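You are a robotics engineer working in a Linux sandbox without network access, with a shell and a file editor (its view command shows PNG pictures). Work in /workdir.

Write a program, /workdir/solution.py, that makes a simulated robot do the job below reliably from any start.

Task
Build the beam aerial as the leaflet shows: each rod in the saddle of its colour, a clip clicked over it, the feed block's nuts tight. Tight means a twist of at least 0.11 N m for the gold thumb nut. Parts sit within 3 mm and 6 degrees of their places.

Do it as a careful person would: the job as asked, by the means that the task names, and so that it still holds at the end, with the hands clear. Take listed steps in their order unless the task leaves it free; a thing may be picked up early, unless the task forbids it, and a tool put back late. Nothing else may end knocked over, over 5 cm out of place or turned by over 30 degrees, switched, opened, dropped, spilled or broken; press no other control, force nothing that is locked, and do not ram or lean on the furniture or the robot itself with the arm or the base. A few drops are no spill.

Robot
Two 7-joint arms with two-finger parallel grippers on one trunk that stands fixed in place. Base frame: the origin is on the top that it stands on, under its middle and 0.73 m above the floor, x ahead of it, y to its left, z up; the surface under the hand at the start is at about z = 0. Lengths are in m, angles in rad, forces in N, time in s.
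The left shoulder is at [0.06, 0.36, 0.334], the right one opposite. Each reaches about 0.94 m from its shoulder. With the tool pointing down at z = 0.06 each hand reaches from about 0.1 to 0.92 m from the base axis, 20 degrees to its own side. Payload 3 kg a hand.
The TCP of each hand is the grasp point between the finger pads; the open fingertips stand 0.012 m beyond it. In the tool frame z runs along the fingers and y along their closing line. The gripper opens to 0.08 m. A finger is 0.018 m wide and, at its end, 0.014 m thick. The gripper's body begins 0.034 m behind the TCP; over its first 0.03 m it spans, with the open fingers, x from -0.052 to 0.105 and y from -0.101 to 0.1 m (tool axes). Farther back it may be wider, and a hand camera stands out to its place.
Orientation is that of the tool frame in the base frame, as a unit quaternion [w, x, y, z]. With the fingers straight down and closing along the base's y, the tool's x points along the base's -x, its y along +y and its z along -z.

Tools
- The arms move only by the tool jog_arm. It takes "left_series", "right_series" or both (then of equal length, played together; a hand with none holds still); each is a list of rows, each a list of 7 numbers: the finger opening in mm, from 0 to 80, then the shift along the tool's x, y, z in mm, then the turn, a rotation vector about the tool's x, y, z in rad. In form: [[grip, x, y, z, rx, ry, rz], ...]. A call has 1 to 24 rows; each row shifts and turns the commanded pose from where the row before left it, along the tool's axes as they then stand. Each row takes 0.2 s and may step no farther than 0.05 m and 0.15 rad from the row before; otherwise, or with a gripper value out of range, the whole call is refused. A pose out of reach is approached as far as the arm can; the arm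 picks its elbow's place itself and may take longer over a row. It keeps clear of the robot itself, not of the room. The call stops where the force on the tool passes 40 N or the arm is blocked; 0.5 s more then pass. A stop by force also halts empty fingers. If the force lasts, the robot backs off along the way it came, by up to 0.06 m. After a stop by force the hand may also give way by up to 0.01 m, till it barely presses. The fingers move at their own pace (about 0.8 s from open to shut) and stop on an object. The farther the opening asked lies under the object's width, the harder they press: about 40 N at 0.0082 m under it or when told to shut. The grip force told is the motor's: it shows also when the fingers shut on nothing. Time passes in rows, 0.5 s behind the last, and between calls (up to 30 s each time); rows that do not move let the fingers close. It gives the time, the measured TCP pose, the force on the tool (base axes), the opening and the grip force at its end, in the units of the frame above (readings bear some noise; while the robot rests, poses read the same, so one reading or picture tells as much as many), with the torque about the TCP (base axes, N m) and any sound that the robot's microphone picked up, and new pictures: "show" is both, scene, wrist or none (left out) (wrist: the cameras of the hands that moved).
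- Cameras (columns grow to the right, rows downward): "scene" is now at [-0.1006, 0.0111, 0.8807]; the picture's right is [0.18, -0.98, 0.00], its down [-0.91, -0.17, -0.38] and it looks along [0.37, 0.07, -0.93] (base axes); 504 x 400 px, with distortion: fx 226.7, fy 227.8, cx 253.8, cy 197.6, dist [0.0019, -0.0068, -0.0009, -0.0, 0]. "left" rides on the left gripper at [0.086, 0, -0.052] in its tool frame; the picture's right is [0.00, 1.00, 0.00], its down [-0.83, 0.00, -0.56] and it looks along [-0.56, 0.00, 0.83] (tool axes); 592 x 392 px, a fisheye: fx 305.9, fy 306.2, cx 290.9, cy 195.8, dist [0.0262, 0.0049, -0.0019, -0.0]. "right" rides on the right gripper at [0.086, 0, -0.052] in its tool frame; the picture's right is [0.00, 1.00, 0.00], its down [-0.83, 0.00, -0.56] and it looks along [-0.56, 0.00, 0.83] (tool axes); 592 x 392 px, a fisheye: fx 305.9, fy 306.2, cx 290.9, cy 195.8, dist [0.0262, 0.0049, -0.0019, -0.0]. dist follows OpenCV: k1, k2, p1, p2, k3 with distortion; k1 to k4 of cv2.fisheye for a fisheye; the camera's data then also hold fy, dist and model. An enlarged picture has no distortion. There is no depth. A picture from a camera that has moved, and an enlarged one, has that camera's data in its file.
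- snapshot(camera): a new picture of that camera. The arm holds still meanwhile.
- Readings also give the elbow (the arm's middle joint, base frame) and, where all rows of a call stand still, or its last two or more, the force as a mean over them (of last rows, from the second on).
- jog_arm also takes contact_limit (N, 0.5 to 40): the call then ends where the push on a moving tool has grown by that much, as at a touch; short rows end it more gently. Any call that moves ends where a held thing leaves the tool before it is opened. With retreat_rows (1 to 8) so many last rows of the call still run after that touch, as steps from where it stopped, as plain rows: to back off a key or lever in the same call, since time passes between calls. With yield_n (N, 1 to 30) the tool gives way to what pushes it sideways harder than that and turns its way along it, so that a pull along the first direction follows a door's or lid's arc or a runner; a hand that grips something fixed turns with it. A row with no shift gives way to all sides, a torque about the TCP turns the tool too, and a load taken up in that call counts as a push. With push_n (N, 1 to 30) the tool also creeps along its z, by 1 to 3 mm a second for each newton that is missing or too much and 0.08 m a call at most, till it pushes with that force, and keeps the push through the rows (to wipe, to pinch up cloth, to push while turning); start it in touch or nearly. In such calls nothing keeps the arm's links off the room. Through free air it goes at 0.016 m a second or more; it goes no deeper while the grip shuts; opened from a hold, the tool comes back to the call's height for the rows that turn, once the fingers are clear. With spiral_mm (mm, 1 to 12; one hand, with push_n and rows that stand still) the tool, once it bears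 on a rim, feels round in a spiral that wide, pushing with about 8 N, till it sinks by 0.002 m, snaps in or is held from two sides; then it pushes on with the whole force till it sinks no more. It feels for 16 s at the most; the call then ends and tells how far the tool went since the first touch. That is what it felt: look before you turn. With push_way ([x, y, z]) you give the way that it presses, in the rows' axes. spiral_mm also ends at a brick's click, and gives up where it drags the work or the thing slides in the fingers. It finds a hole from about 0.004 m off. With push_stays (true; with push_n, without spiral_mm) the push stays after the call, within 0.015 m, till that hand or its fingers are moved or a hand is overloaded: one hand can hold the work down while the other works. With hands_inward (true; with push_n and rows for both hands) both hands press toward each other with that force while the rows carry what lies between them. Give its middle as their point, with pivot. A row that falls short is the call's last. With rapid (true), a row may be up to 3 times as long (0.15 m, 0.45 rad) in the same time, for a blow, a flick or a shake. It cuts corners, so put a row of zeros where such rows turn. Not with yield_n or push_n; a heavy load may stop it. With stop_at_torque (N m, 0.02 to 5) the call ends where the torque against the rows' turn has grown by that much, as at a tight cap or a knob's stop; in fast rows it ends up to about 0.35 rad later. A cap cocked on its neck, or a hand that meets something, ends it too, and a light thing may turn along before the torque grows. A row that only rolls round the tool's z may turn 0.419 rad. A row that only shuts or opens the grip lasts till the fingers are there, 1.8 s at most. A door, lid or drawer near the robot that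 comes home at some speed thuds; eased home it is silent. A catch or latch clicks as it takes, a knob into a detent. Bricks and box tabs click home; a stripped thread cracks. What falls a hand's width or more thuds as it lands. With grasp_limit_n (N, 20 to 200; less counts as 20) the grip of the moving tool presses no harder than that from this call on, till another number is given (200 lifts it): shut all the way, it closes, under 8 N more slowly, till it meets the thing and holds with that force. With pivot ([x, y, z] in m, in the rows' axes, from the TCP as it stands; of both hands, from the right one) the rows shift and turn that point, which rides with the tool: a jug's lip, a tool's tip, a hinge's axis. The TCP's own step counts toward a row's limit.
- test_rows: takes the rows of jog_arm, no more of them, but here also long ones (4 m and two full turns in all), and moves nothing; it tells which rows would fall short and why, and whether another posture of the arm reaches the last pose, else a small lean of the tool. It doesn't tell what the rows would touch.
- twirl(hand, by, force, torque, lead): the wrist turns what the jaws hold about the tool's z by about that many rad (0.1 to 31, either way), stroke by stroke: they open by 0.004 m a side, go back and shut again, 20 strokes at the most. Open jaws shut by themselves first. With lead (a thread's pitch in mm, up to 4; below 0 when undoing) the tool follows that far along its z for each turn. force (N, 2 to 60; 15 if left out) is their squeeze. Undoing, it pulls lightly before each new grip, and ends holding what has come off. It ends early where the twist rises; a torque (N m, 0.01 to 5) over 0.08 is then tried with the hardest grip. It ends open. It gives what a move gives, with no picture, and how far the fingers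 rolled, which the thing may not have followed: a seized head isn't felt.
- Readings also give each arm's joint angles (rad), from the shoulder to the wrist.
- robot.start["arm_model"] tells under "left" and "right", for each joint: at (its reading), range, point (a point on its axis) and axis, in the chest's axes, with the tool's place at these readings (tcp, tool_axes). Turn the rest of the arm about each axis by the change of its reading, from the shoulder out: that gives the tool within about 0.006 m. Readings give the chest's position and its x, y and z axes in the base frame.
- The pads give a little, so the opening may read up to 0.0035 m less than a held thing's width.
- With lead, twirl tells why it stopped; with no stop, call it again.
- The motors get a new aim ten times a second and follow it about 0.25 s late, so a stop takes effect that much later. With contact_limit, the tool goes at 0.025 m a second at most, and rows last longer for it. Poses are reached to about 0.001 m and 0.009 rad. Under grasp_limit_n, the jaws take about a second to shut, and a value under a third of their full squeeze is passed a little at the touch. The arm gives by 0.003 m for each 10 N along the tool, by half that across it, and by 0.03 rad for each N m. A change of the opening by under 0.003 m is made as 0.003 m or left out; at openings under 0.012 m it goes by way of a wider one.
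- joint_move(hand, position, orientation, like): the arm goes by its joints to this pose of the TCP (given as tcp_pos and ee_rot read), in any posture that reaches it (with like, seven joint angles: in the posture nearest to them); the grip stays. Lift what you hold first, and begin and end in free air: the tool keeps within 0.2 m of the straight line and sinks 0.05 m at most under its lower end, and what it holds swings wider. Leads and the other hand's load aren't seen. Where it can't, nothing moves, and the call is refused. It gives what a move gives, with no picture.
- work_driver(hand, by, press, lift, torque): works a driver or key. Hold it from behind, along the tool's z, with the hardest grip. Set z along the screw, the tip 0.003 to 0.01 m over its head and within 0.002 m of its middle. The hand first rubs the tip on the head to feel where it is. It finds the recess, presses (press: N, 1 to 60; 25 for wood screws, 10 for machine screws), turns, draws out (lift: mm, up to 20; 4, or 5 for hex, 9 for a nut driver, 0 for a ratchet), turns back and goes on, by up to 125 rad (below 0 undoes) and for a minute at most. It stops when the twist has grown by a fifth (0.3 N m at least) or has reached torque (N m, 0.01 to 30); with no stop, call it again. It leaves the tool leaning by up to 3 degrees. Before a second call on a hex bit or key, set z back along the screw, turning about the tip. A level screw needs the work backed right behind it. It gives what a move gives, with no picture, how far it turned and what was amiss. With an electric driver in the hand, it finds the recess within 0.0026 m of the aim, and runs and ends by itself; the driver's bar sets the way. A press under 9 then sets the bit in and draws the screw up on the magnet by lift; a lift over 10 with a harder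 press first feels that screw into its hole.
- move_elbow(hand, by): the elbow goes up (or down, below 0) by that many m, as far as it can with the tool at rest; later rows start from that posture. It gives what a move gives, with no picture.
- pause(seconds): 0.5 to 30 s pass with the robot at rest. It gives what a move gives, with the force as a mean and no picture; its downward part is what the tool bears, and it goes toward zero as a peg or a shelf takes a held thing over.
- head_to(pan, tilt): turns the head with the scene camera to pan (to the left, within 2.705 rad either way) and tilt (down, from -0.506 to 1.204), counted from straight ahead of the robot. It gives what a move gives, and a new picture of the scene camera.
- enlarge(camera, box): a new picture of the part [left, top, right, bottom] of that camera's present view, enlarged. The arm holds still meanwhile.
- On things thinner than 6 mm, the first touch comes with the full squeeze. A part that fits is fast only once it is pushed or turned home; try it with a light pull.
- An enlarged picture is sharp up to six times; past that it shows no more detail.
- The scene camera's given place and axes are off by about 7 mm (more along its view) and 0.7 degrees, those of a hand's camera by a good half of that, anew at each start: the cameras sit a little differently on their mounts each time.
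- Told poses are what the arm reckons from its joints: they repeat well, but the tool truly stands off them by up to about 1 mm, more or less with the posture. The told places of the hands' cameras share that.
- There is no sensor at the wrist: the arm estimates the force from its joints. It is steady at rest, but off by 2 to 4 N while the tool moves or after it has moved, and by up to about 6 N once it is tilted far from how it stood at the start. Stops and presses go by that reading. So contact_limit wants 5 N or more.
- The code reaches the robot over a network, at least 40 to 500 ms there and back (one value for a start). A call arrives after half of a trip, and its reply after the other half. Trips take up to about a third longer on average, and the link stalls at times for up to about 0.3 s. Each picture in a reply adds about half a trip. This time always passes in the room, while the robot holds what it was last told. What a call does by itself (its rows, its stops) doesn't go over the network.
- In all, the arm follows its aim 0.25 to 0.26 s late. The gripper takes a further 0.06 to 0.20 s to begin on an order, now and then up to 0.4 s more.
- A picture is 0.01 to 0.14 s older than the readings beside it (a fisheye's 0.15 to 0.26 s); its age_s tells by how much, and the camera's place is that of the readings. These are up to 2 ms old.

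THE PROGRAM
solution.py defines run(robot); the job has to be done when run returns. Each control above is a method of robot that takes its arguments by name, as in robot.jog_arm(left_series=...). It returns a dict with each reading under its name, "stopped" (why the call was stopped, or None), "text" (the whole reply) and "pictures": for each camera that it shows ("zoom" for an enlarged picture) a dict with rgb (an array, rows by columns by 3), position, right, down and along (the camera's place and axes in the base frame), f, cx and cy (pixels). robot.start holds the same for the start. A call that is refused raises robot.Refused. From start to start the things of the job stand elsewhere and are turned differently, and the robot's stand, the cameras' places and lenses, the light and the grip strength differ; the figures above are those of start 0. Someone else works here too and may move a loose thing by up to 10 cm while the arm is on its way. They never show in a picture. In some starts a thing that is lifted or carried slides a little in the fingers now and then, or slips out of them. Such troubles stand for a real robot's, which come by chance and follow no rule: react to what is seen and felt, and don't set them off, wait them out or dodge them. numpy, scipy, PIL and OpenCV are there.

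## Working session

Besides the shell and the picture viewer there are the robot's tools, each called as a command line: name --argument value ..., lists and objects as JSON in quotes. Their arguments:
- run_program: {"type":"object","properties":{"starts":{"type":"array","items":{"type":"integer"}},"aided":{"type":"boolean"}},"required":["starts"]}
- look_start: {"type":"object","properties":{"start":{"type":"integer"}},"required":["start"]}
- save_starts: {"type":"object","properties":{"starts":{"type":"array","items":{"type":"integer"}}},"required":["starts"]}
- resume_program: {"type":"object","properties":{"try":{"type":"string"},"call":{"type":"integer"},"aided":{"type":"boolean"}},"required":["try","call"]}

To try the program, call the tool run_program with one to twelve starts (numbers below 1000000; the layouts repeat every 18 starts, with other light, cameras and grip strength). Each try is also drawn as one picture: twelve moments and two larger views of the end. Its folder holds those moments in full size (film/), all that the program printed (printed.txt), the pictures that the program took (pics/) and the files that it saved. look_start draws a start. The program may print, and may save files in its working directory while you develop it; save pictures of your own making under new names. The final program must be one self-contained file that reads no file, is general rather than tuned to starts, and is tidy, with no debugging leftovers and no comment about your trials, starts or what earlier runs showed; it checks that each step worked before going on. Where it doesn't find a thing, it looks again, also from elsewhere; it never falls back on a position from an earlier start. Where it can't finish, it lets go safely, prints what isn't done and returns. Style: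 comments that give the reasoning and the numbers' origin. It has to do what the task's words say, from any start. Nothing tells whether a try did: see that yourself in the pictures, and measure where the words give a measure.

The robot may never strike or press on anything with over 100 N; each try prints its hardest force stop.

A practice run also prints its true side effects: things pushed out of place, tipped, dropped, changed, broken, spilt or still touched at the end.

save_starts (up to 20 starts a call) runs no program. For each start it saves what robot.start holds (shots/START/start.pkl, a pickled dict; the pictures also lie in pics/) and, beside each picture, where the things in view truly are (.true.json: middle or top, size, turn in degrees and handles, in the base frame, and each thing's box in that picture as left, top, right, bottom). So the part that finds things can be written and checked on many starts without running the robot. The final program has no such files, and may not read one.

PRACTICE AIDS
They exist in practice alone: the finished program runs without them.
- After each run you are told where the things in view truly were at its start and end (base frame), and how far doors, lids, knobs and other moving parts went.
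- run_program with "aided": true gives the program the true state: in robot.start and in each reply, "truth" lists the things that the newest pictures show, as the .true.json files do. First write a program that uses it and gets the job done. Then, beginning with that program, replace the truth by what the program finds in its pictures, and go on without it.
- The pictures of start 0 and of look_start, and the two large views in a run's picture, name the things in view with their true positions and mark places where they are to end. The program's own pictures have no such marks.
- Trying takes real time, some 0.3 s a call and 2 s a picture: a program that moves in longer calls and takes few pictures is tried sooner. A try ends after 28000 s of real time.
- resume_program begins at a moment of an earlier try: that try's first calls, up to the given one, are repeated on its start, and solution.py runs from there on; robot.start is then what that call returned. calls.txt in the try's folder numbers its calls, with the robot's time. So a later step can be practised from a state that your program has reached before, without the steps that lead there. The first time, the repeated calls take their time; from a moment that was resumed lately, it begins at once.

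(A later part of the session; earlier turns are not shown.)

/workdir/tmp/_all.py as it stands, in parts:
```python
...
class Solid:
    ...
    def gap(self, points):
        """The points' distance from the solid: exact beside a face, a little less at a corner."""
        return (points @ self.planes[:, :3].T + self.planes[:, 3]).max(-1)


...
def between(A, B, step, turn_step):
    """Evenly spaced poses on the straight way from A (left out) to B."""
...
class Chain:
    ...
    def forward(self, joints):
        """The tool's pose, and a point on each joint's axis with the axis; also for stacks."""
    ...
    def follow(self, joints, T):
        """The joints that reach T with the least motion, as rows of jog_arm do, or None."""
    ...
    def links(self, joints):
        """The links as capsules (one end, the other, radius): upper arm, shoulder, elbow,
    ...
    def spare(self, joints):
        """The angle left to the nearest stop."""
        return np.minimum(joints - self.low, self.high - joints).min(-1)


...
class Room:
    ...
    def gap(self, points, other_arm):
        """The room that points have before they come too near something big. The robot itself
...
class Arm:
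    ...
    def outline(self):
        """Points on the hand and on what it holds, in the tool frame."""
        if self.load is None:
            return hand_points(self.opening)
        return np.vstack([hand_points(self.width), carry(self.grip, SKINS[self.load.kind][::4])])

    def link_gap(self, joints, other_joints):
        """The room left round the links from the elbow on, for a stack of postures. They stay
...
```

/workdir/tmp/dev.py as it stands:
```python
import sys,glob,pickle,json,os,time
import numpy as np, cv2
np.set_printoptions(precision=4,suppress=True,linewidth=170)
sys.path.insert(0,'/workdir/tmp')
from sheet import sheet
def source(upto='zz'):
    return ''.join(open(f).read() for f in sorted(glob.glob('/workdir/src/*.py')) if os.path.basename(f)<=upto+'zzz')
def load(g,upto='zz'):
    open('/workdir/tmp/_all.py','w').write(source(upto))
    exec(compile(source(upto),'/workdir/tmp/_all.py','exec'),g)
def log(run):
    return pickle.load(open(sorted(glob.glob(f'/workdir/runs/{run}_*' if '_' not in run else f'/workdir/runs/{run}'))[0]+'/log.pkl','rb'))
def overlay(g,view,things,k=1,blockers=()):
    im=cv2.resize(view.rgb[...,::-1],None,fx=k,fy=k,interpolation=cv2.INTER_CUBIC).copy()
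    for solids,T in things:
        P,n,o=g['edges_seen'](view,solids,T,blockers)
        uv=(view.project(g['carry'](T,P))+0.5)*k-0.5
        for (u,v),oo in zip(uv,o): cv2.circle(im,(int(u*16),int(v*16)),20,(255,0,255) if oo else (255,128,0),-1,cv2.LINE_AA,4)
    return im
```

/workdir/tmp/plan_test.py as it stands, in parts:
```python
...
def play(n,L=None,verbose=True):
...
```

```bash
cd /workdir && cat > tmp/dbg.py <<'E'
from plan_test import *
orig=Arm.route
def route(self,goal):
    try: return orig(self,goal)
    except Setback:
        other=self.other.chain.links(self.other.joints)
        path=np.linspace(self.joints,goal,9); tools=self.chain.forward(path)[0]; pts=self.outline()@tools[:,:3,:3].transpose(0,2,1)+tools[:,None,:3,3]
        print('NOROUTE',self.hand,self.joints.round(2),goal.round(2),tools[[0,-1],:3,3].round(2).tolist(),'\n  z',pts[...,2].min(1).round(3),'\n  hand',self.room.gap(pts,other).min(1).round(3),'\n  link',self.link_gap(path,self.other.joints).round(3)); raise
Arm.route=route
ot=Arm.traced
def traced(self,j,T,way,spare):
    r=ot(self,j,T,way,spare)
    if r is None and spare==0:
        P=[j]
        for A,B in zip([T,*way],way):
            for s in between(A,B,0.05,0.3):
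                if P[-1] is not None: P.append(self.chain.follow(P[-1],s))
        ok=np.array([p for p in P if p is not None])
        print('TRACE',self.hand,j.round(2),P[-1] is None,self.chain.spare(ok).round(2),self.link_gap(ok,self.other.park).round(3))
    return r
Arm.traced=traced
for n in map(int,sys.argv[1:]): play(n,verbose=False)
E
export OMP_NUM_THREADS=1 OPENBLAS_NUM_THREADS=1
(python3 tmp/dbg.py 4 7 17 > tmp/p1.txt 2>&1 & python3 tmp/dbg.py 13 15 > tmp/p2.txt 2>&1; wait); cat tmp/p1.txt tmp/p2.txt | grep -v moves
```

```text
NOROUTE left [-1.4  -0.53  0.    1.89  0.    1.77 -0.  ] [-2.56 -1.16 -2.08  1.34 -1.02  1.22 -0.93] [[0.12, 0.71, 0.6], [0.28, -0.34, 0.13]] 
  z [0.588 0.642 0.669 0.657 0.604 0.51  0.388 0.25  0.115] 
  hand [ 0.302  0.327  0.359  0.277  0.153  0.071  0.019 -0.092  0.02 ] 
  link [ 0.167  0.14   0.094  0.066 -0.025 -0.057 -0.086 -0.108  0.002]
NOROUTE left [-2.56 -1.15 -2.07  1.34 -1.01  1.23 -0.94] [ 0.99  0.38 -0.    2.11  0.    0.65  0.98] [[0.28, -0.34, 0.13], [0.38, -0.13, 0.13]] 
  z [0.115 0.299 0.455 0.555 0.576 0.519 0.401 0.256 0.115] 
  hand [0.017 0.001 0.268 0.492 0.463 0.388 0.05  0.018 0.162] 
  link [ 0.002 -0.053 -0.048  0.091  0.167  0.167  0.122  0.078  0.157]
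TRACE right [ 0.78 -0.11  0.33  2.98 -0.09  0.    0.23] True [0.05 0.13 0.17 0.13 0.15 0.15 0.17 0.15] [0.049 0.038 0.033 0.029 0.029 0.029 0.034 0.036]
TRACE right [ 0.89  0.33  0.51  2.42 -0.86  0.1   1.44] False [ 0.62  0.4   0.1  -0.05 -0.03 -0.03  0.19  0.41  0.6 ] [0.018 0.034 0.056 0.035 0.045 0.045 0.051 0.035 0.022]
NOROUTE left [-2.27 -0.53 -0.    1.89 -0.    1.77 -0.  ] [ 0.66  0.45  0.69  2.18 -0.46  0.66 -3.55] [[-0.17, 0.64, 0.6], [0.18, -0.18, 0.13]] 
  z [0.588 0.534 0.475 0.412 0.342 0.274 0.212 0.157 0.115] 
  hand [ 0.097 -0.072 -0.23  -0.377 -0.38  -0.287 -0.075  0.102  0.003] 
  link [ 0.092 -0.057 -0.219 -0.326 -0.326 -0.217 -0.061  0.073  0.035]
NOROUTE left [ 1.41  0.31 -0.    2.24  0.    0.59 -0.67] [-2.27 -0.53 -0.    1.89 -0.    1.77 -0.  ] [[0.15, -0.18, 0.13], [-0.17, 0.64, 0.6]] 
  z [0.118 0.179 0.242 0.306 0.369 0.43  0.488 0.541 0.588] 
  hand [ 0.039  0.157 -0.037 -0.247 -0.348 -0.315 -0.228 -0.082  0.097] 
  link [ 0.033  0.134 -0.019 -0.188 -0.306 -0.307 -0.202 -0.044  0.092]
TRACE right [ 0.69  0.27 -1.52  2.7  -2.55 -0.5  -1.97] False [ 0.07  0.18  0.28  0.24  0.24  0.23  0.23  0.13  0.05 -0.06] [0.099 0.099 0.094 0.056 0.056 0.051 0.051 0.06  0.091 0.099]
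TRACE right [-1.74 -0.38  1.08  2.97  1.21  1.3   0.25] False [ 0.06  0.08  0.11  0.12  0.12  0.12  0.06  0.02 -0.04] [0.024 0.024 0.021 0.013 0.013 0.013 0.012 0.011 0.009]
NOROUTE right [-2.27 -0.53 -0.    1.89 -0.    1.77 -0.  ] [1.32 0.28 0.27 2.26 0.31 0.8  0.39] [[-0.17, -0.64, 0.6], [0.02, 0.14, 0.13]] 
  z [0.588 0.538 0.482 0.423 0.36  0.297 0.235 0.173 0.115] 
  hand [ 0.12  -0.074 -0.229 -0.292 -0.262 -0.143  0.062  0.095  0.009] 
  link [ 0.115 -0.03  -0.19  -0.284 -0.262 -0.122  0.065  0.119  0.018]
NOROUTE right [ 0.63  1.04  0.89  1.36 -0.83  1.13  1.57] [-2.27 -0.53 -0.    1.89 -0.    1.77 -0.  ] [[0.3, 0.33, 0.13], [-0.17, -0.64, 0.6]] 
  z [0.118 0.167 0.224 0.289 0.358 0.426 0.49  0.544 0.588] 
  hand [ 0.032  0.126 -0.076 -0.285 -0.401 -0.399 -0.275 -0.082  0.12 ] 
  link [ 0.015  0.056 -0.101 -0.275 -0.383 -0.372 -0.243 -0.051  0.115]
NOROUTE right [-2.27 -0.53 -0.    1.89 -0.    1.77 -0.  ] [ 1.31  0.38  0.08  2.24  0.04  0.27 -0.19] [[-0.17, -0.64, 0.6], [0.16, 0.22, 0.13]] 
  z [0.588 0.541 0.487 0.428 0.366 0.302 0.238 0.175 0.115] 
  hand [ 0.12  -0.065 -0.223 -0.309 -0.33  -0.237 -0.028  0.158  0.017] 
  link [ 0.115 -0.024 -0.187 -0.296 -0.297 -0.179 -0.003  0.152  0.038]
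NOROUTE right [ 0.97  0.57 -0.    1.8  -0.    0.77  0.18] [-2.27 -0.53 -0.    1.89 -0.    1.77 -0.  ] [[0.43, 0.18, 0.13], [-0.17, -0.64, 0.6]] 
  z [0.119 0.192 0.263 0.331 0.395 0.454 0.506 0.551 0.588] 
  hand [ 0.158 -0.032 -0.209 -0.338 -0.358 -0.321 -0.207 -0.047  0.12 ] 
  link [ 0.145  0.015 -0.168 -0.31  -0.355 -0.299 -0.164 -0.011  0.115]
NOROUTE right [-2.27 -0.53 -0.    1.89 -0.    1.77 -0.  ] [ 1.9   0.29 -0.49  2.33  0.25  0.56  1.86] [[-0.17, -0.64, 0.6], [0.15, 0.15, 0.13]] 
  z [0.588 0.535 0.476 0.414 0.351 0.287 0.224 0.166 0.115] 
  hand [ 0.12  -0.064 -0.233 -0.328 -0.315 -0.183  0.031  0.176  0.033] 
  link [ 0.115 -0.014 -0.175 -0.281 -0.281 -0.163  0.019  0.158  0.039]
NOROUTE right [ 1.15 -0.2  -0.01  2.93 -0.01  0.41 -1.21] [-2.27 -0.53 -0.    1.89 -0.    1.77 -0.  ] [[0.2, -0.05, 0.13], [-0.17, -0.64, 0.6]] 
  z [0.122 0.166 0.218 0.275 0.337 0.401 0.465 0.528 0.588] 
  hand [ 0.107  0.067 -0.044 -0.189 -0.262 -0.229 -0.151 -0.036  0.12 ] 
  link [ 0.066  0.104 -0.006 -0.13  -0.214 -0.213 -0.129 -0.004  0.115]
NOROUTE right [ 0.48 -0.14  0.    2.86  0.    0.42  0.48] [-2.37 -1.12 -2.41  1.06 -0.71  1.19  0.76] [[0.38, -0.19, 0.13], [0.35, 0.36, 0.13]] 
  z [0.122 0.241 0.368 0.464 0.489 0.447 0.354 0.225 0.115] 
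  hand [ 0.159  0.145  0.259  0.361  0.417  0.428  0.25  -0.085  0.063] 
  link [ 0.086  0.144  0.167  0.167  0.142  0.026 -0.09  -0.104  0.023]
NOROUTE right [-2.37 -1.11 -2.4   1.06 -0.7   1.2   0.76] [ 0.31 -0.21 -0.    2.94 -0.    0.41  0.31] [[0.35, 0.36, 0.13], [0.38, -0.26, 0.13]] 
  z [0.115 0.221 0.345 0.433 0.471 0.434 0.341 0.223 0.115] 
  hand [ 0.06  -0.083  0.241  0.407  0.402  0.342  0.28   0.153  0.125] 
  link [ 0.023 -0.116 -0.1    0.013  0.118  0.167  0.167  0.128  0.062]
```

```bash
cd /workdir; ls -la . src tmp; wc -l src/*.py; cat src/a_head.py src/b_shapes.py
```

```text
.:
total 76
drwxr-xr-x  9 agent agent  4096 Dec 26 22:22 .
drwxr-xr-x 22 root  root   4096 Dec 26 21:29 ..
drwx------  3 agent agent  4096 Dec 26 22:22 .config
drwxr-xr-x  2 agent agent  4096 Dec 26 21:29 pics
drwxr-xr-x 18 agent agent  4096 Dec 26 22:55 runs
drwxr-xr-x 32 agent agent  4096 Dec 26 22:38 shots
-rw-r--r--  1 agent agent 38591 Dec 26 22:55 solution.py
drwxr-xr-x  2 agent agent  4096 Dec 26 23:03 src
drwxr-xr-x  3 agent agent  4096 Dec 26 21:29 start0
drwxr-xr-x  2 agent agent  4096 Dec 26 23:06 tmp

src:
total 92
drwxr-xr-x 2 agent agent  4096 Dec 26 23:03 .
drwxr-xr-x 9 agent agent  4096 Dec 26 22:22 ..
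-rw-r--r-- 1 agent agent  1780 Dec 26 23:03 a_head.py
-rw-r--r-- 1 agent agent  8596 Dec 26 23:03 b_shapes.py
-rw-r--r-- 1 agent agent  4708 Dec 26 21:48 c_view.py
-rw-r--r-- 1 agent agent  6760 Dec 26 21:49 d_fit.py
-rw-r--r-- 1 agent agent  7870 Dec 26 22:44 e_match.py
-rw-r--r-- 1 agent agent  6799 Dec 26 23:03 g_chain.py
-rw-r--r-- 1 agent agent  5608 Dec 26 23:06 h_room.py
-rw-r--r-- 1 agent agent  9659 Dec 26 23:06 i_arm.py
-rw-r--r-- 1 agent agent 16369 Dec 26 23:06 j_plan.py

tmp:
total 8056
drwxr-xr-x 2 agent agent    4096 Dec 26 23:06 .
drwxr-xr-x 9 agent agent    4096 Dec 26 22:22 ..
-rw-r--r-- 1 agent agent   68149 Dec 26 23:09 _all.py
-rw-r--r-- 1 agent agent   57394 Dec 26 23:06 a.png
-rw-r--r-- 1 agent agent  243513 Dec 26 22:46 b.png
-rw-r--r-- 1 agent agent    3934 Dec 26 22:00 ba.py
-rw-r--r-- 1 agent agent    3146 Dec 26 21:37 base.py
-rw-r--r-- 1 agent agent    1534 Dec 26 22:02 cal0.pkl
-rw-r--r-- 1 agent agent     781 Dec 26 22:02 cal1.pkl
-rw-r--r-- 1 agent agent    1141 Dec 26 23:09 dbg.py
-rw-r--r-- 1 agent agent    1027 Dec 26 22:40 dev.py
-rw-r--r-- 1 agent agent    1429 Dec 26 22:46 draw.py
-rw-r--r-- 1 agent agent    2648 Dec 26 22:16 e1.py
-rw-r--r-- 1 agent agent    5580 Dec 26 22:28 e2.py
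-rw-r--r-- 1 agent agent     660 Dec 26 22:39 e3.py
-rw-r--r-- 1 agent agent    2340 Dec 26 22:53 e4.py
-rw-r--r-- 1 agent agent    2572 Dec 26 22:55 e5.py
-rw-r--r-- 1 agent agent   50797 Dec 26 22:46 layouts.pkl
-rw-r--r-- 1 agent agent     767 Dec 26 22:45 layouts.py
-rw-r--r-- 1 agent agent 2604156 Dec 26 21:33 m0.png
-rw-r--r-- 1 agent agent 2559320 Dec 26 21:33 m1.png
-rw-r--r-- 1 agent agent 2466672 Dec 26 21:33 m2.png
-rwxr-xr-x 1 agent agent     185 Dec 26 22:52 mk.sh
-rw-r--r-- 1 agent agent    1798 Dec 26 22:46 mk_layouts.py
-rw-r--r-- 1 agent agent     839 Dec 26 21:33 mont.py
-rw-r--r-- 1 agent agent    3320 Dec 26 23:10 p1.txt
-rw-r--r-- 1 agent agent    3637 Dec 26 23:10 p2.txt
-rw-r--r-- 1 agent agent    4556 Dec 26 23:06 plan_test.py
-rw-r--r-- 1 agent agent    3434 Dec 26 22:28 proto.py
-rw-r--r-- 1 agent agent     981 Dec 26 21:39 sheet.py
-rw-r--r-- 1 agent agent    1419 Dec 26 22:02 t1.py
-rw-r--r-- 1 agent agent    1194 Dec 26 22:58 t10.py
-rw-r--r-- 1 agent agent     496 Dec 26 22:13 t2.py
-rw-r--r-- 1 agent agent    1554 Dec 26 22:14 t3.py
-rw-r--r-- 1 agent agent    1268 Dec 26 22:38 t4.py
-rw-r--r-- 1 agent agent     715 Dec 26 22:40 t5.py
-rw-r--r-- 1 agent agent    1027 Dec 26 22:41 t6.py
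-rw-r--r-- 1 agent agent     449 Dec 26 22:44 t7.py
-rw-r--r-- 1 agent agent     763 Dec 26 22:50 t8.py
-rw-r--r-- 1 agent agent    1187 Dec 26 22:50 t9.py
-rw-r--r-- 1 agent agent    9926 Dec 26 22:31 top.txt
-rw-r--r-- 1 agent agent    1331 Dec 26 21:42 tri.py
-rw-r--r-- 1 agent agent   22837 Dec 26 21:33 truth.txt
   76 src/a_head.py
  188 src/b_shapes.py
   96 src/c_view.py
  119 src/d_fit.py
  144 src/e_match.py
  132 src/g_chain.py
  125 src/h_room.py
  199 src/i_arm.py
  297 src/j_plan.py
 1376 total
import itertools

import cv2
import numpy as np
from scipy.optimize import least_squares
from scipy.spatial import ConvexHull, cKDTree
from scipy.spatial.transform import Rotation

MM = 1e-3
DEG = np.pi / 180
HANDS = ("left", "right")
UP = np.array([0.0, 0.0, 1.0])


# ----------------------------------------------------------------------------------------
# Poses are 4 x 4 matrices in the base frame.
# ----------------------------------------------------------------------------------------

def pose(at=(0, 0, 0), turn=(0, 0, 0)):
    """A pose from a place and a rotation vector or matrix."""
    T = np.eye(4)
    T[:3, :3] = turn if np.shape(turn) == (3, 3) else cv2.Rodrigues(np.array(turn, float))[0]
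    T[:3, 3] = at
    return T


def shift(x=0.0, y=0.0, z=0.0):
    return pose((x, y, z))


def turn(x=0.0, y=0.0, z=0.0):
    return pose(turn=(x, y, z))


def downward(at, yaw):
    """The tool pointing down with its fingers closing along that bearing."""
    return pose(at, (0, 0, yaw - np.pi / 2)) @ turn(y=np.pi)


def about(point, spin):
    """The turn by a rotation vector about a point."""
    return pose(point, spin) @ pose(-point)


def bearing(v):
    return np.arctan2(v[1], v[0])


def inverse(T):
    return pose(-T[:3, :3].T @ T[:3, 3], T[:3, :3].T)


def carry(T, points):
    return np.asarray(points) @ T[:3, :3].T + T[:3, 3]


def rotvec(T):
    return Rotation.from_matrix(T[..., :3, :3]).as_rotvec()


def norm(v):
    return np.linalg.norm(v, axis=-1)


def unit(v):
    return v / np.maximum(norm(v), 1e-12)[..., None]


def apart(A, B):
    """The distance and the angle between two poses."""
    return norm(A[:3, 3] - B[:3, 3]), norm(rotvec(inverse(A) @ B))


def ramp(x, zero, one):
    return np.clip((x - zero) / (one - zero), 0, 1)


# ----------------------------------------------------------------------------------------
# Shapes: unions of convex solids. Sizes are in mm, measured in enlarged pictures.
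# ----------------------------------------------------------------------------------------

class Solid:
    """The convex hull of some corners (mm), grown by the radius of its rounded edges."""

    def __init__(self, corners, stuff, radius=0.0):
        self.corners = np.array(corners, float) * MM
        self.stuff, self.radius = stuff, radius * MM
        hull = ConvexHull(self.corners)
        self.planes = np.unique(hull.equations.round(7), axis=0)
        self.planes[:, 3] -= self.radius
        edges = []
        for face, neighbours in enumerate(hull.neighbors):
            for corner, other in enumerate(neighbours):
                n1, n2 = hull.equations[face, :3], hull.equations[other, :3]
                if other > face and n1 @ n2 < 0.9999:
                    a, b = self.corners[np.delete(hull.simplices[face], corner)]
                    count = max(1, round(norm(b - a) / (1.5 * MM)))
                    for t in (np.arange(count) + 0.5) / count:
                        edges.append([a + t * (b - a), unit(b - a), n1, n2])
        # Points along the edges, each with the edge's direction and its two faces' normals.
        self.points, self.along, self.n1, self.n2 = np.array(edges).transpose(1, 0, 2)
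        self.middle = self.corners.mean(0)
        self.reach = norm(self.corners - self.middle).max() + self.radius
        self.hull = self.corners + 0.9 * self.radius * np.sign(self.corners - self.middle)

    def hides(self, eye, points):
        """Which points this solid hides from the eye. Its skin, where its own edges lie,
        doesn't count."""
        offsets = self.planes[:, 3] + 0.1 * MM + 0.45 * self.radius
        at_eye, at_point = self.planes[:, :3] @ eye + offsets, points @ self.planes[:, :3].T + offsets
        with np.errstate(divide="ignore", invalid="ignore"):
            t = at_eye / (at_eye - at_point)
        enter = np.where((at_eye > 0) & (at_point <= 0), t, 0).max(1)
        leave = np.where((at_eye <= 0) & (at_point > 0), t, 1).min(1)
        return (enter < leave) & ~((at_eye > 0) & (at_point > 0)).any(1)

    def gap(self, points):
        """The points' distance from the solid: exact beside a face, a little less at a corner."""
        return (points @ self.planes[:, :3].T + self.planes[:, 3]).max(-1)


def box(x, y, z, stuff, radius=0.0):
    """Each span is (from, to), or a width about zero."""
    spans = [sorted(s) if np.ndim(s) else (-s / 2, s / 2) for s in (x, y, z)]
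    return Solid(list(itertools.product(*[(a + radius, b - radius) for a, b in spans])),
                 stuff, radius)


def lathe(rings, stuff, axis=2, at=(0, 0, 0), sides=20):
    """A round solid through rings of (place along the axis, diameter)."""
    angles = np.arange(sides) * 2 * np.pi / sides
    corners = [np.roll([d / 2 * np.cos(a), d / 2 * np.sin(a), h], axis - 2) + at
               for h, d in rings for a in angles]
    return Solid(corners, stuff)


def cylinder(span, diameter, stuff, **more):
    return lathe([(span[0], diameter), (span[1], diameter)], stuff, **more)


COLOURS = ("red", "orange", "yellow", "green", "blue", "purple")
ROD_LENGTH = dict(zip(COLOURS, (174, 153, 150, 147, 144, 140)))

# Each part has its origin in its middle and, once it is built in, x along the boom and z up.


def rod_shape(colour):
    end = ROD_LENGTH[colour] / 2
    solids = [box(14, 22, 14, colour, 1.0)]
    for s in (-1, 1):
        solids += [cylinder((s * 11, s * (end - 14)), 6, "pale", axis=1, sides=12),
                   cylinder((s * (end - 14), s * end), 7, colour, axis=1, sides=12)]
    return solids


def block_shape():
    outline = [(sx * (29 + 4 * np.cos(a)), sy * (9 + 4 * np.sin(a)), z) for sx in (-1, 1)
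               for sy in (-1, 1) for a in np.linspace(0, np.pi / 2, 5) for z in (-6, 6)]
    return [Solid(outline, "black", 1.0)] + [
        solid for s in (-1, 1) for solid in (
            cylinder((s * 14, s * 82), 6, "orange", axis=1, sides=12),
            cylinder((-7.05, 7.05), 5.6, "hole", at=(s * 22, 0, 0), sides=12))]


def nut_shape():
    return [cylinder((-3.5, 6.5), 17.5, "gold"), cylinder((-6.5, -3.5), 11, "gold"),
            cylinder((-6.55, 6.55), 5.4, "hole", sides=12)]


def clip_shape():
    leg = [(10.45, 6.1), (13.6, 6.1), (13.6, -10.3), (11.5, -10.3), (10.45, -9.3)]
    return [box(27.1, 15.9, (6.1, 10.35), "pale", 0.9)] + [
        Solid([(s * x, y, z) for x, z in leg for y in (-7.95, 7.95)], "pale") for s in (-1, 1)]


SHAPES = {colour: rod_shape(colour) for colour in COLOURS}
SHAPES.update(block=block_shape(), nut=nut_shape(), clip=clip_shape())

# The boom's origin is on the table under the yellow saddle; x runs towards purple.
SADDLE_X = dict(zip(COLOURS, (-227.8, -67, 0, 67, 134, 201)))
SEAT_X = -147.4
STUD_X = (SEAT_X - 22, SEAT_X + 22)
STAND_X = (-196, 167.5)
DECK = 52  # height of the saddles' floors and of the feed block's seat
WALL = 58  # height of the saddles' walls and guide posts
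STUD_TOP = 77.5


def saddle_shape(colour):
    x = SADDLE_X[colour]
    solids = [box((x - 16, x + 16), 29, (38, DECK), colour, 1.5)]
    for s in (-1, 1):
        solids += [box((x + s * 8.7, x + s * 10), 28.2, (DECK, WALL), colour),
                   box((x - 7.4, x + 7.4), (s * 12.7, s * 14.1), (DECK, WALL), colour)]
        solids += [box((x + s * 10, x + s * 15), (t * 10, t * 13.1), (DECK, WALL), colour)
                   for t in (-1, 1)]
    return solids


def boom_shape():
    solids = [box((-254, 228), 20.2, (30, 50), "pale", 0.8),
              box((-257.5, -254), 21.6, (29.2, 50.8), "black", 0.8),
              box((228, 231.5), 21.6, (29.2, 50.8), "black", 0.8),
              box((SEAT_X - 35, SEAT_X + 35), 30, (38, DECK), "black", 1.5),
              cylinder((15, 24), 6, "gold", axis=1, at=(SEAT_X, 0, 45), sides=12)]
    solids += [lathe([(DECK, 4.8), (STUD_TOP - 3, 4.8), (STUD_TOP, 1.4)], "gold", at=(x, 0, 0),
                     sides=12) for x in STUD_X]
    for x, s in itertools.product(STAND_X, (-1, 1)):
        solids += [box((x - 10, x + 10), (s * 10, s * 16), (0, 47), "black", 1.0),
                   box((x - 7.5, x + 7.5), (s * 16, s * 32), (0, 4), "black", 1.0)]
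    return solids + [solid for colour in COLOURS for solid in saddle_shape(colour)]


SHAPES["boom"] = boom_shape()

# The leaflet's origin is the middle of its foot, with y towards the wall. The sheet leans back
# by 30 degrees on a prop that ends 193 mm behind.
SHAPES["leaflet"] = [Solid([(x, y + t, z) for x in (-210, 210) for y, z in ((0, 2), (150, 263))
                            for t in (0, 1.5)], "pale")]
LEAFLET_ROOM = Solid([(x, y, z) for x in (-210, 210)
                      for y, z in ((-2, 0), (150, 265), (193, 265), (193, 0))], "pale")


def skin(solids):
    """Points on a shape's surface, about 4 mm apart, its corners among them."""
    solids = [solid for solid in solids if solid.stuff != "hole"]
    points = [solid.hull for solid in solids]
    for solid in solids:
        for a, b, c in solid.hull[ConvexHull(solid.hull).simplices]:
            count = int(max(norm(b - a), norm(c - a)) / (2 * MM)) + 2
            s, t = np.array(np.nonzero(np.tri(count)[::-1]))[..., None] / (count - 1)
            points.append(a + s * (b - a) + t * (c - a))
    points = np.vstack(points)
    return points[np.unique(np.floor(points / (4 * MM)), axis=0, return_index=True)[1]]


SKINS = {kind: skin(solids) for kind, solids in SHAPES.items()}
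CORNERS = {kind: np.vstack([solid.hull for solid in solids]) for kind, solids in SHAPES.items()}


def resting(kind, T):
    """T, raised or lowered till the part touches the bench."""
    return shift(z=-carry(T, CORNERS[kind])[:, 2].min()) @ T


class Seat:
    """The place of one part in the aerial: its middle at x and z (mm) on the boom."""

    def __init__(self, name, kind, x, z, needs=None):
        self.name, self.kind, self.needs = name, kind, needs
        self.pose = shift(x * MM, 0, z * MM)


def leaflet_steps():
    """The seats in the leaflet's order: feed block, nuts, rods, clips."""
    block = Seat("feed block", "block", SEAT_X, 59)
    nuts = [Seat(f"thumb nut {k + 1}", "nut", x, 72.5, block) for k, x in enumerate(STUD_X)]
    rods = [Seat(f"{colour} rod", colour, SADDLE_X[colour], 61) for colour in COLOURS]
    clips = [Seat(f"clip on the {rod.name}", "clip", SADDLE_X[rod.kind], 62.3, rod) for rod in rods]
    return [block, *nuts, *rods, *clips]


SEATS = leaflet_steps()
```

```bash
cd /workdir; cat src/c_view.py src/d_fit.py
```

```text
# ----------------------------------------------------------------------------------------
# Pictures, and fitting a shape's edges to them.
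# ----------------------------------------------------------------------------------------

class View:
    """A picture with its camera; fix is the pose of the true camera in the told one."""

    def __init__(self, picture, fix=None):
        self.picture = picture
        axes = np.column_stack([picture[k] for k in ("right", "down", "along")])
        self.told = pose(picture["position"], Rotation.from_matrix(axes).as_matrix())
        self.camera = self.told if fix is None else self.told @ fix
        self.f = np.array([picture["f"], picture.get("fy", picture["f"])])
        self.centre = np.array([picture["cx"], picture["cy"]])
        self.rgb = np.asarray(picture["rgb"])
        self.size = np.array(self.rgb.shape[1::-1])
        self.smooth = None

    @property
    def eye(self):
        return self.camera[:3, 3]

    def project(self, points):
        local = (points - self.eye) @ self.camera[:3, :3]
        model, k = self.picture.get("model"), self.picture.get("dist")
        if model == "fisheye":
            r = np.maximum(norm(local[..., :2]), 1e-9)
            a = np.minimum(np.arctan2(r, local[..., 2]), 1.5)
            flat = local[..., :2] * (a * np.polyval([*k[::-1], 1], a * a) / r)[..., None]
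        else:
            flat = local[..., :2] / np.maximum(local[..., 2:], 1e-4)
            if model:  # The tangential terms move a point by under a pixel and are left out.
                r2 = np.minimum((flat ** 2).sum(-1, keepdims=True), 3)
                flat = flat * np.polyval([k[4], k[1], k[0], 1], r2)
        return flat * self.f + self.centre

    def shows(self, pixels, margin=2):
        return ((pixels >= margin) & (pixels <= self.size - 1 - margin)).all(-1)

    def scale(self, point):
        """Pixels to the metre at that point."""
        across = unit(np.cross(point - self.eye, self.camera[:3, 1]))
        return norm(self.project(point + MM * across) - self.project(point)) / MM

    def profile(self, pixels):
        """Colours at the pixels, as lightness and two colour differences of like weight."""
        if self.smooth is None:
            mix = np.array([[0.3, 0.5, 0.2], [1.0, -1.0, 0.0], [-0.4, -0.4, 0.8]], np.float32)
            self.smooth = cv2.GaussianBlur(np.log(self.rgb.astype(np.float32) + 25) @ mix.T,
                                           (0, 0), 0.8)
        return cv2.remap(self.smooth, pixels.astype(np.float32), None, cv2.INTER_LINEAR,
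                         borderMode=cv2.BORDER_REPLICATE)


def hidden(eye, points, things):
    """Which points the things, pairs of (solids, pose), hide from the eye."""
    out = np.zeros(len(points), bool)
    for solids, T in things:
        back = inverse(T)
        own_eye, own = carry(back, eye), carry(back, points)
        rays = unit(own - own_eye)
        for solid in solids:
            near = ~out & (norm(np.cross(rays, solid.middle - own_eye)) < solid.reach)
            if near.any():
                out[near] = solid.hides(own_eye, own[near])
    return out


def edges_seen(view, solids, T, blockers=()):
    """Points (in the shape's frame) on the edges that the view shows, the edges' normals in
    the picture, and whether each is on an outline rather than a crease."""
    eye = carry(inverse(T), view.eye)
    found = []
    for solid in solids:
        sight = unit(eye - solid.points)
        front1, front2 = (sight * solid.n1).sum(1) > 0, (sight * solid.n2).sum(1) > 0
        outline = front1 != front2
        crease = front1 & front2 & ((solid.n1 * solid.n2).sum(1) < 0.8)
        out = unit(solid.n1 + solid.n2)
        side = unit(np.cross(solid.along, sight))
        side *= np.sign((side * out).sum(1, keepdims=True))
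        points = solid.points + solid.radius * np.where(outline[:, None], side, out)
        keep = (outline | crease) & (np.abs((solid.along * sight).sum(1)) < 0.95)
        found.append(np.column_stack([points, solid.along, side, outline])[keep])
    found = np.vstack(found)
    found = found[view.shows(view.project(carry(T, found[:, :3])), 4)]
    found = found[~hidden(view.eye, carry(T, found[:, :3]), [(solids, T), *blockers])]
    points, along, side, outline = found[:, :3], found[:, 3:6], found[:, 6:9], found[:, 9] > 0
    pixels = view.project(carry(T, points))
    tangent = unit(view.project(carry(T, points + 0.2 * MM * along)) - pixels)
    normals = tangent[:, ::-1] * [1, -1]
    outward = view.project(carry(T, points + 0.2 * MM * side)) - pixels
    normals *= np.where((normals * outward).sum(1) < 0, -1, 1)[:, None]
    return points, normals, outline


def nudged(T, axes, step):
    """T after a shift and a turn about its own origin, both along the given axes."""
    return pose(T[:3, 3] + axes @ step[:3], turn(*(axes @ step[3:]))[:3, :3] @ T[:3, :3])


class Edges:
    """Where a picture has edges near those of a shape. Offsets are in pixels along the normals."""

    def __init__(self, view, solids, T, axes, spread, blockers, most=600):
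        self.view = view
        found = edges_seen(view, solids, T, blockers)
        chosen = np.random.default_rng(0).permutation(len(found[0]))[:most]
        self.points, self.normals, self.outline = (a[chosen] for a in found)
        self.weights = np.where(self.outline, 1.0, 0.6)
        if len(self.points) < 12:
            return
        self.pixels = view.project(carry(T, self.points))
        self.slopes = np.column_stack([self.offsets(nudged(T, axes, 1e-3 * step)) * 1e3
                                       for step in np.diag(spread)])
        self.fine = max(0.9, 0.15 * MM * view.scale(carry(T, self.points.mean(0))))
        self.reach = int(min(110, np.abs(self.slopes).sum(1).max() + 4 * self.fine))
        steps = np.arange(-self.reach - 2, self.reach + 3)
        line = self.pixels[:, None] + steps[:, None] * self.normals[:, None]
        aside = 1.3 * self.normals[:, None, ::-1] * [1, -1]
        left, middle, right = (view.profile(line + k * aside) for k in (-1, 0, 1))
        colours = (left + middle + right) / 3
        # An edge that crosses the line at a slant changes the colour sideways too: take that off.
        change = norm(colours[:, 2:] - colours[:, :-2]) - 0.6 * norm(right - left)[:, 1:-1]
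        before, here, after = change[:, :-2], change[:, 1:-1], change[:, 2:]
        peak = (here >= before) & (here > after) & (here > 0)
        # Grain changes the log colour by about 0.02, a true edge by 0.1 or more.
        self.strength = np.where(peak, here ** 2 / (here ** 2 + 0.07 ** 2), 0).astype(np.float32)
        self.sharp = np.where(peak, here, 0)
        self.places = steps[2:-2] + np.where(
            peak, 0.5 * (after - before) / np.maximum(2 * here - before - after, 1e-6), 0)

    def offsets(self, T):
        return ((self.view.project(carry(T, self.points)) - self.pixels) * self.normals).sum(1)

    def search(self):
        """The step, in units of the spread, that puts most edges on edges: a cloud of guesses
        is narrowed round the best, while the edges are blurred less and less."""
        rng = np.random.default_rng(0)
        free = norm(self.slopes.T) > 0
        typical = np.sqrt((self.slopes ** 2).sum(1).mean())
        guesses = rng.uniform(-1, 1, (4000, 6)) * free
        rows = np.arange(len(self.points))
        for size in (0.1, 0.06, 0.035, 0.02, 0.01):
            width = max(self.fine, size * typical)
            spill = np.exp(-0.5 * (np.arange(-int(3 * width), int(3 * width) + 1) / width) ** 2)
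            table = np.minimum(cv2.filter2D(self.strength, -1, spill[None],
                                            borderType=cv2.BORDER_CONSTANT), 1)
            columns = np.clip(np.rint(guesses @ self.slopes.T) + self.reach, 0, 2 * self.reach)
            scores = table[rows, columns.astype(int)] @ self.weights / self.weights.sum()
            best = guesses[np.argsort(0.01 * (guesses ** 2).sum(1) - scores)[:60]]
            guesses = np.vstack([best, np.repeat(best, 25, 0)
                                 + rng.normal(0, 1.5 * size, (1500, 6)) * free]).clip(-1.1, 1.1)
        return best[0]

    def match(self, offsets, width):
        """For each point the picture's edge that is strongest and nearest, and its worth."""
        near = np.exp(-0.5 * ((self.places - offsets[:, None]) / width) ** 2)
        rows, columns = np.arange(len(near)), (np.sqrt(self.sharp) * near).argmax(1)
        return self.places[rows, columns], self.strength[rows, columns] * near[rows, columns]


def fit(view, solids, T, spread, axes=np.eye(3), blockers=()):
    """Moves a shape from T onto its edges in the picture, by up to spread (three shifts and
    three turns along the axes). Gives the pose and the share of its outline that was found."""
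    spread = np.array(spread, float)
    edges = Edges(view, solids, T, axes, spread, blockers)
    if len(edges.points) < 12:
        return T, 0.0
    start, step = T, edges.search()
    # The search was linear in the step, so take the edges anew where it ended.
    edges = Edges(view, solids, nudged(start, axes, step * spread), axes, spread, blockers)
    if len(edges.points) < 12:
        return T, 0.0
    for width in edges.fine * np.array([3, 2.5, 2, 2, 1.5, 1.5, 1.5]):
        offsets = edges.offsets(nudged(start, axes, step * spread))
        places, worth = edges.match(offsets, width)
        # Points on one edge err together, so all of them count as about 20 measurements.
        weighted = edges.slopes.T * worth * edges.weights * 20 / len(worth) / edges.fine ** 2
        step = step + np.linalg.solve(weighted @ edges.slopes + 4 * np.eye(6),
                                      weighted @ (places - offsets) - 4 * step)
    T = nudged(start, axes, step * spread)
    worth = edges.match(edges.offsets(T), 2 * edges.fine)[1]
    return T, float(worth[edges.outline].mean()) if edges.outline.any() else 0.0


def calibrate(views, poses, blockers):
    """The true camera's pose in the told one, and the boom's pose, from one hand's views of
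    the boom and the boom's pose as fitted in each of them alone."""
    tiny = np.full(6, 1e-4)
    seen = [Edges(v, SHAPES["boom"], T, np.eye(3), tiny, b)
            for v, T, b in zip(views, poses, blockers)]
    matches = [e.match(np.zeros(len(e.points)), 2 * e.fine) for e in seen]
    # How far off things may be: the camera on its mount (about 4 mm and 0.4 degrees in all),
    # the boom (it stands level on the table), and the arm in each view.
    sigma = np.concatenate([[3 * MM] * 3, [0.35 * DEG] * 3,
                            [10 * MM, 10 * MM, 0.4 * MM, 0.02 * DEG, 0.02 * DEG, 3 * DEG],
                            np.tile([0.25 * MM] * 3 + [0.03 * DEG] * 3, len(views))])
    first = pose(poses[0][:3, 3] * [1, 1, 0], (0, 0, rotvec(poses[0])[2]))

    def unpack(x):
        x = (x * sigma).reshape(-1, 6)
        return pose(x[0, :3], x[0, 3:]), nudged(first, np.eye(3), x[1]), x[2:]

    def misfit(x):
        fix, boom, slack = unpack(x)
        out = [x]
        for e, (places, worth), off in zip(seen, matches, slack):
            T = e.view.camera @ inverse(e.view.told @ fix @ pose(off[:3], off[3:])) @ boom
            out.append((e.offsets(T) - places) / e.fine * np.sqrt(worth * 60 / len(worth)))
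        return np.concatenate(out)

    return unpack(least_squares(misfit, np.zeros(len(sigma)), diff_step=None).x)[:2]
```

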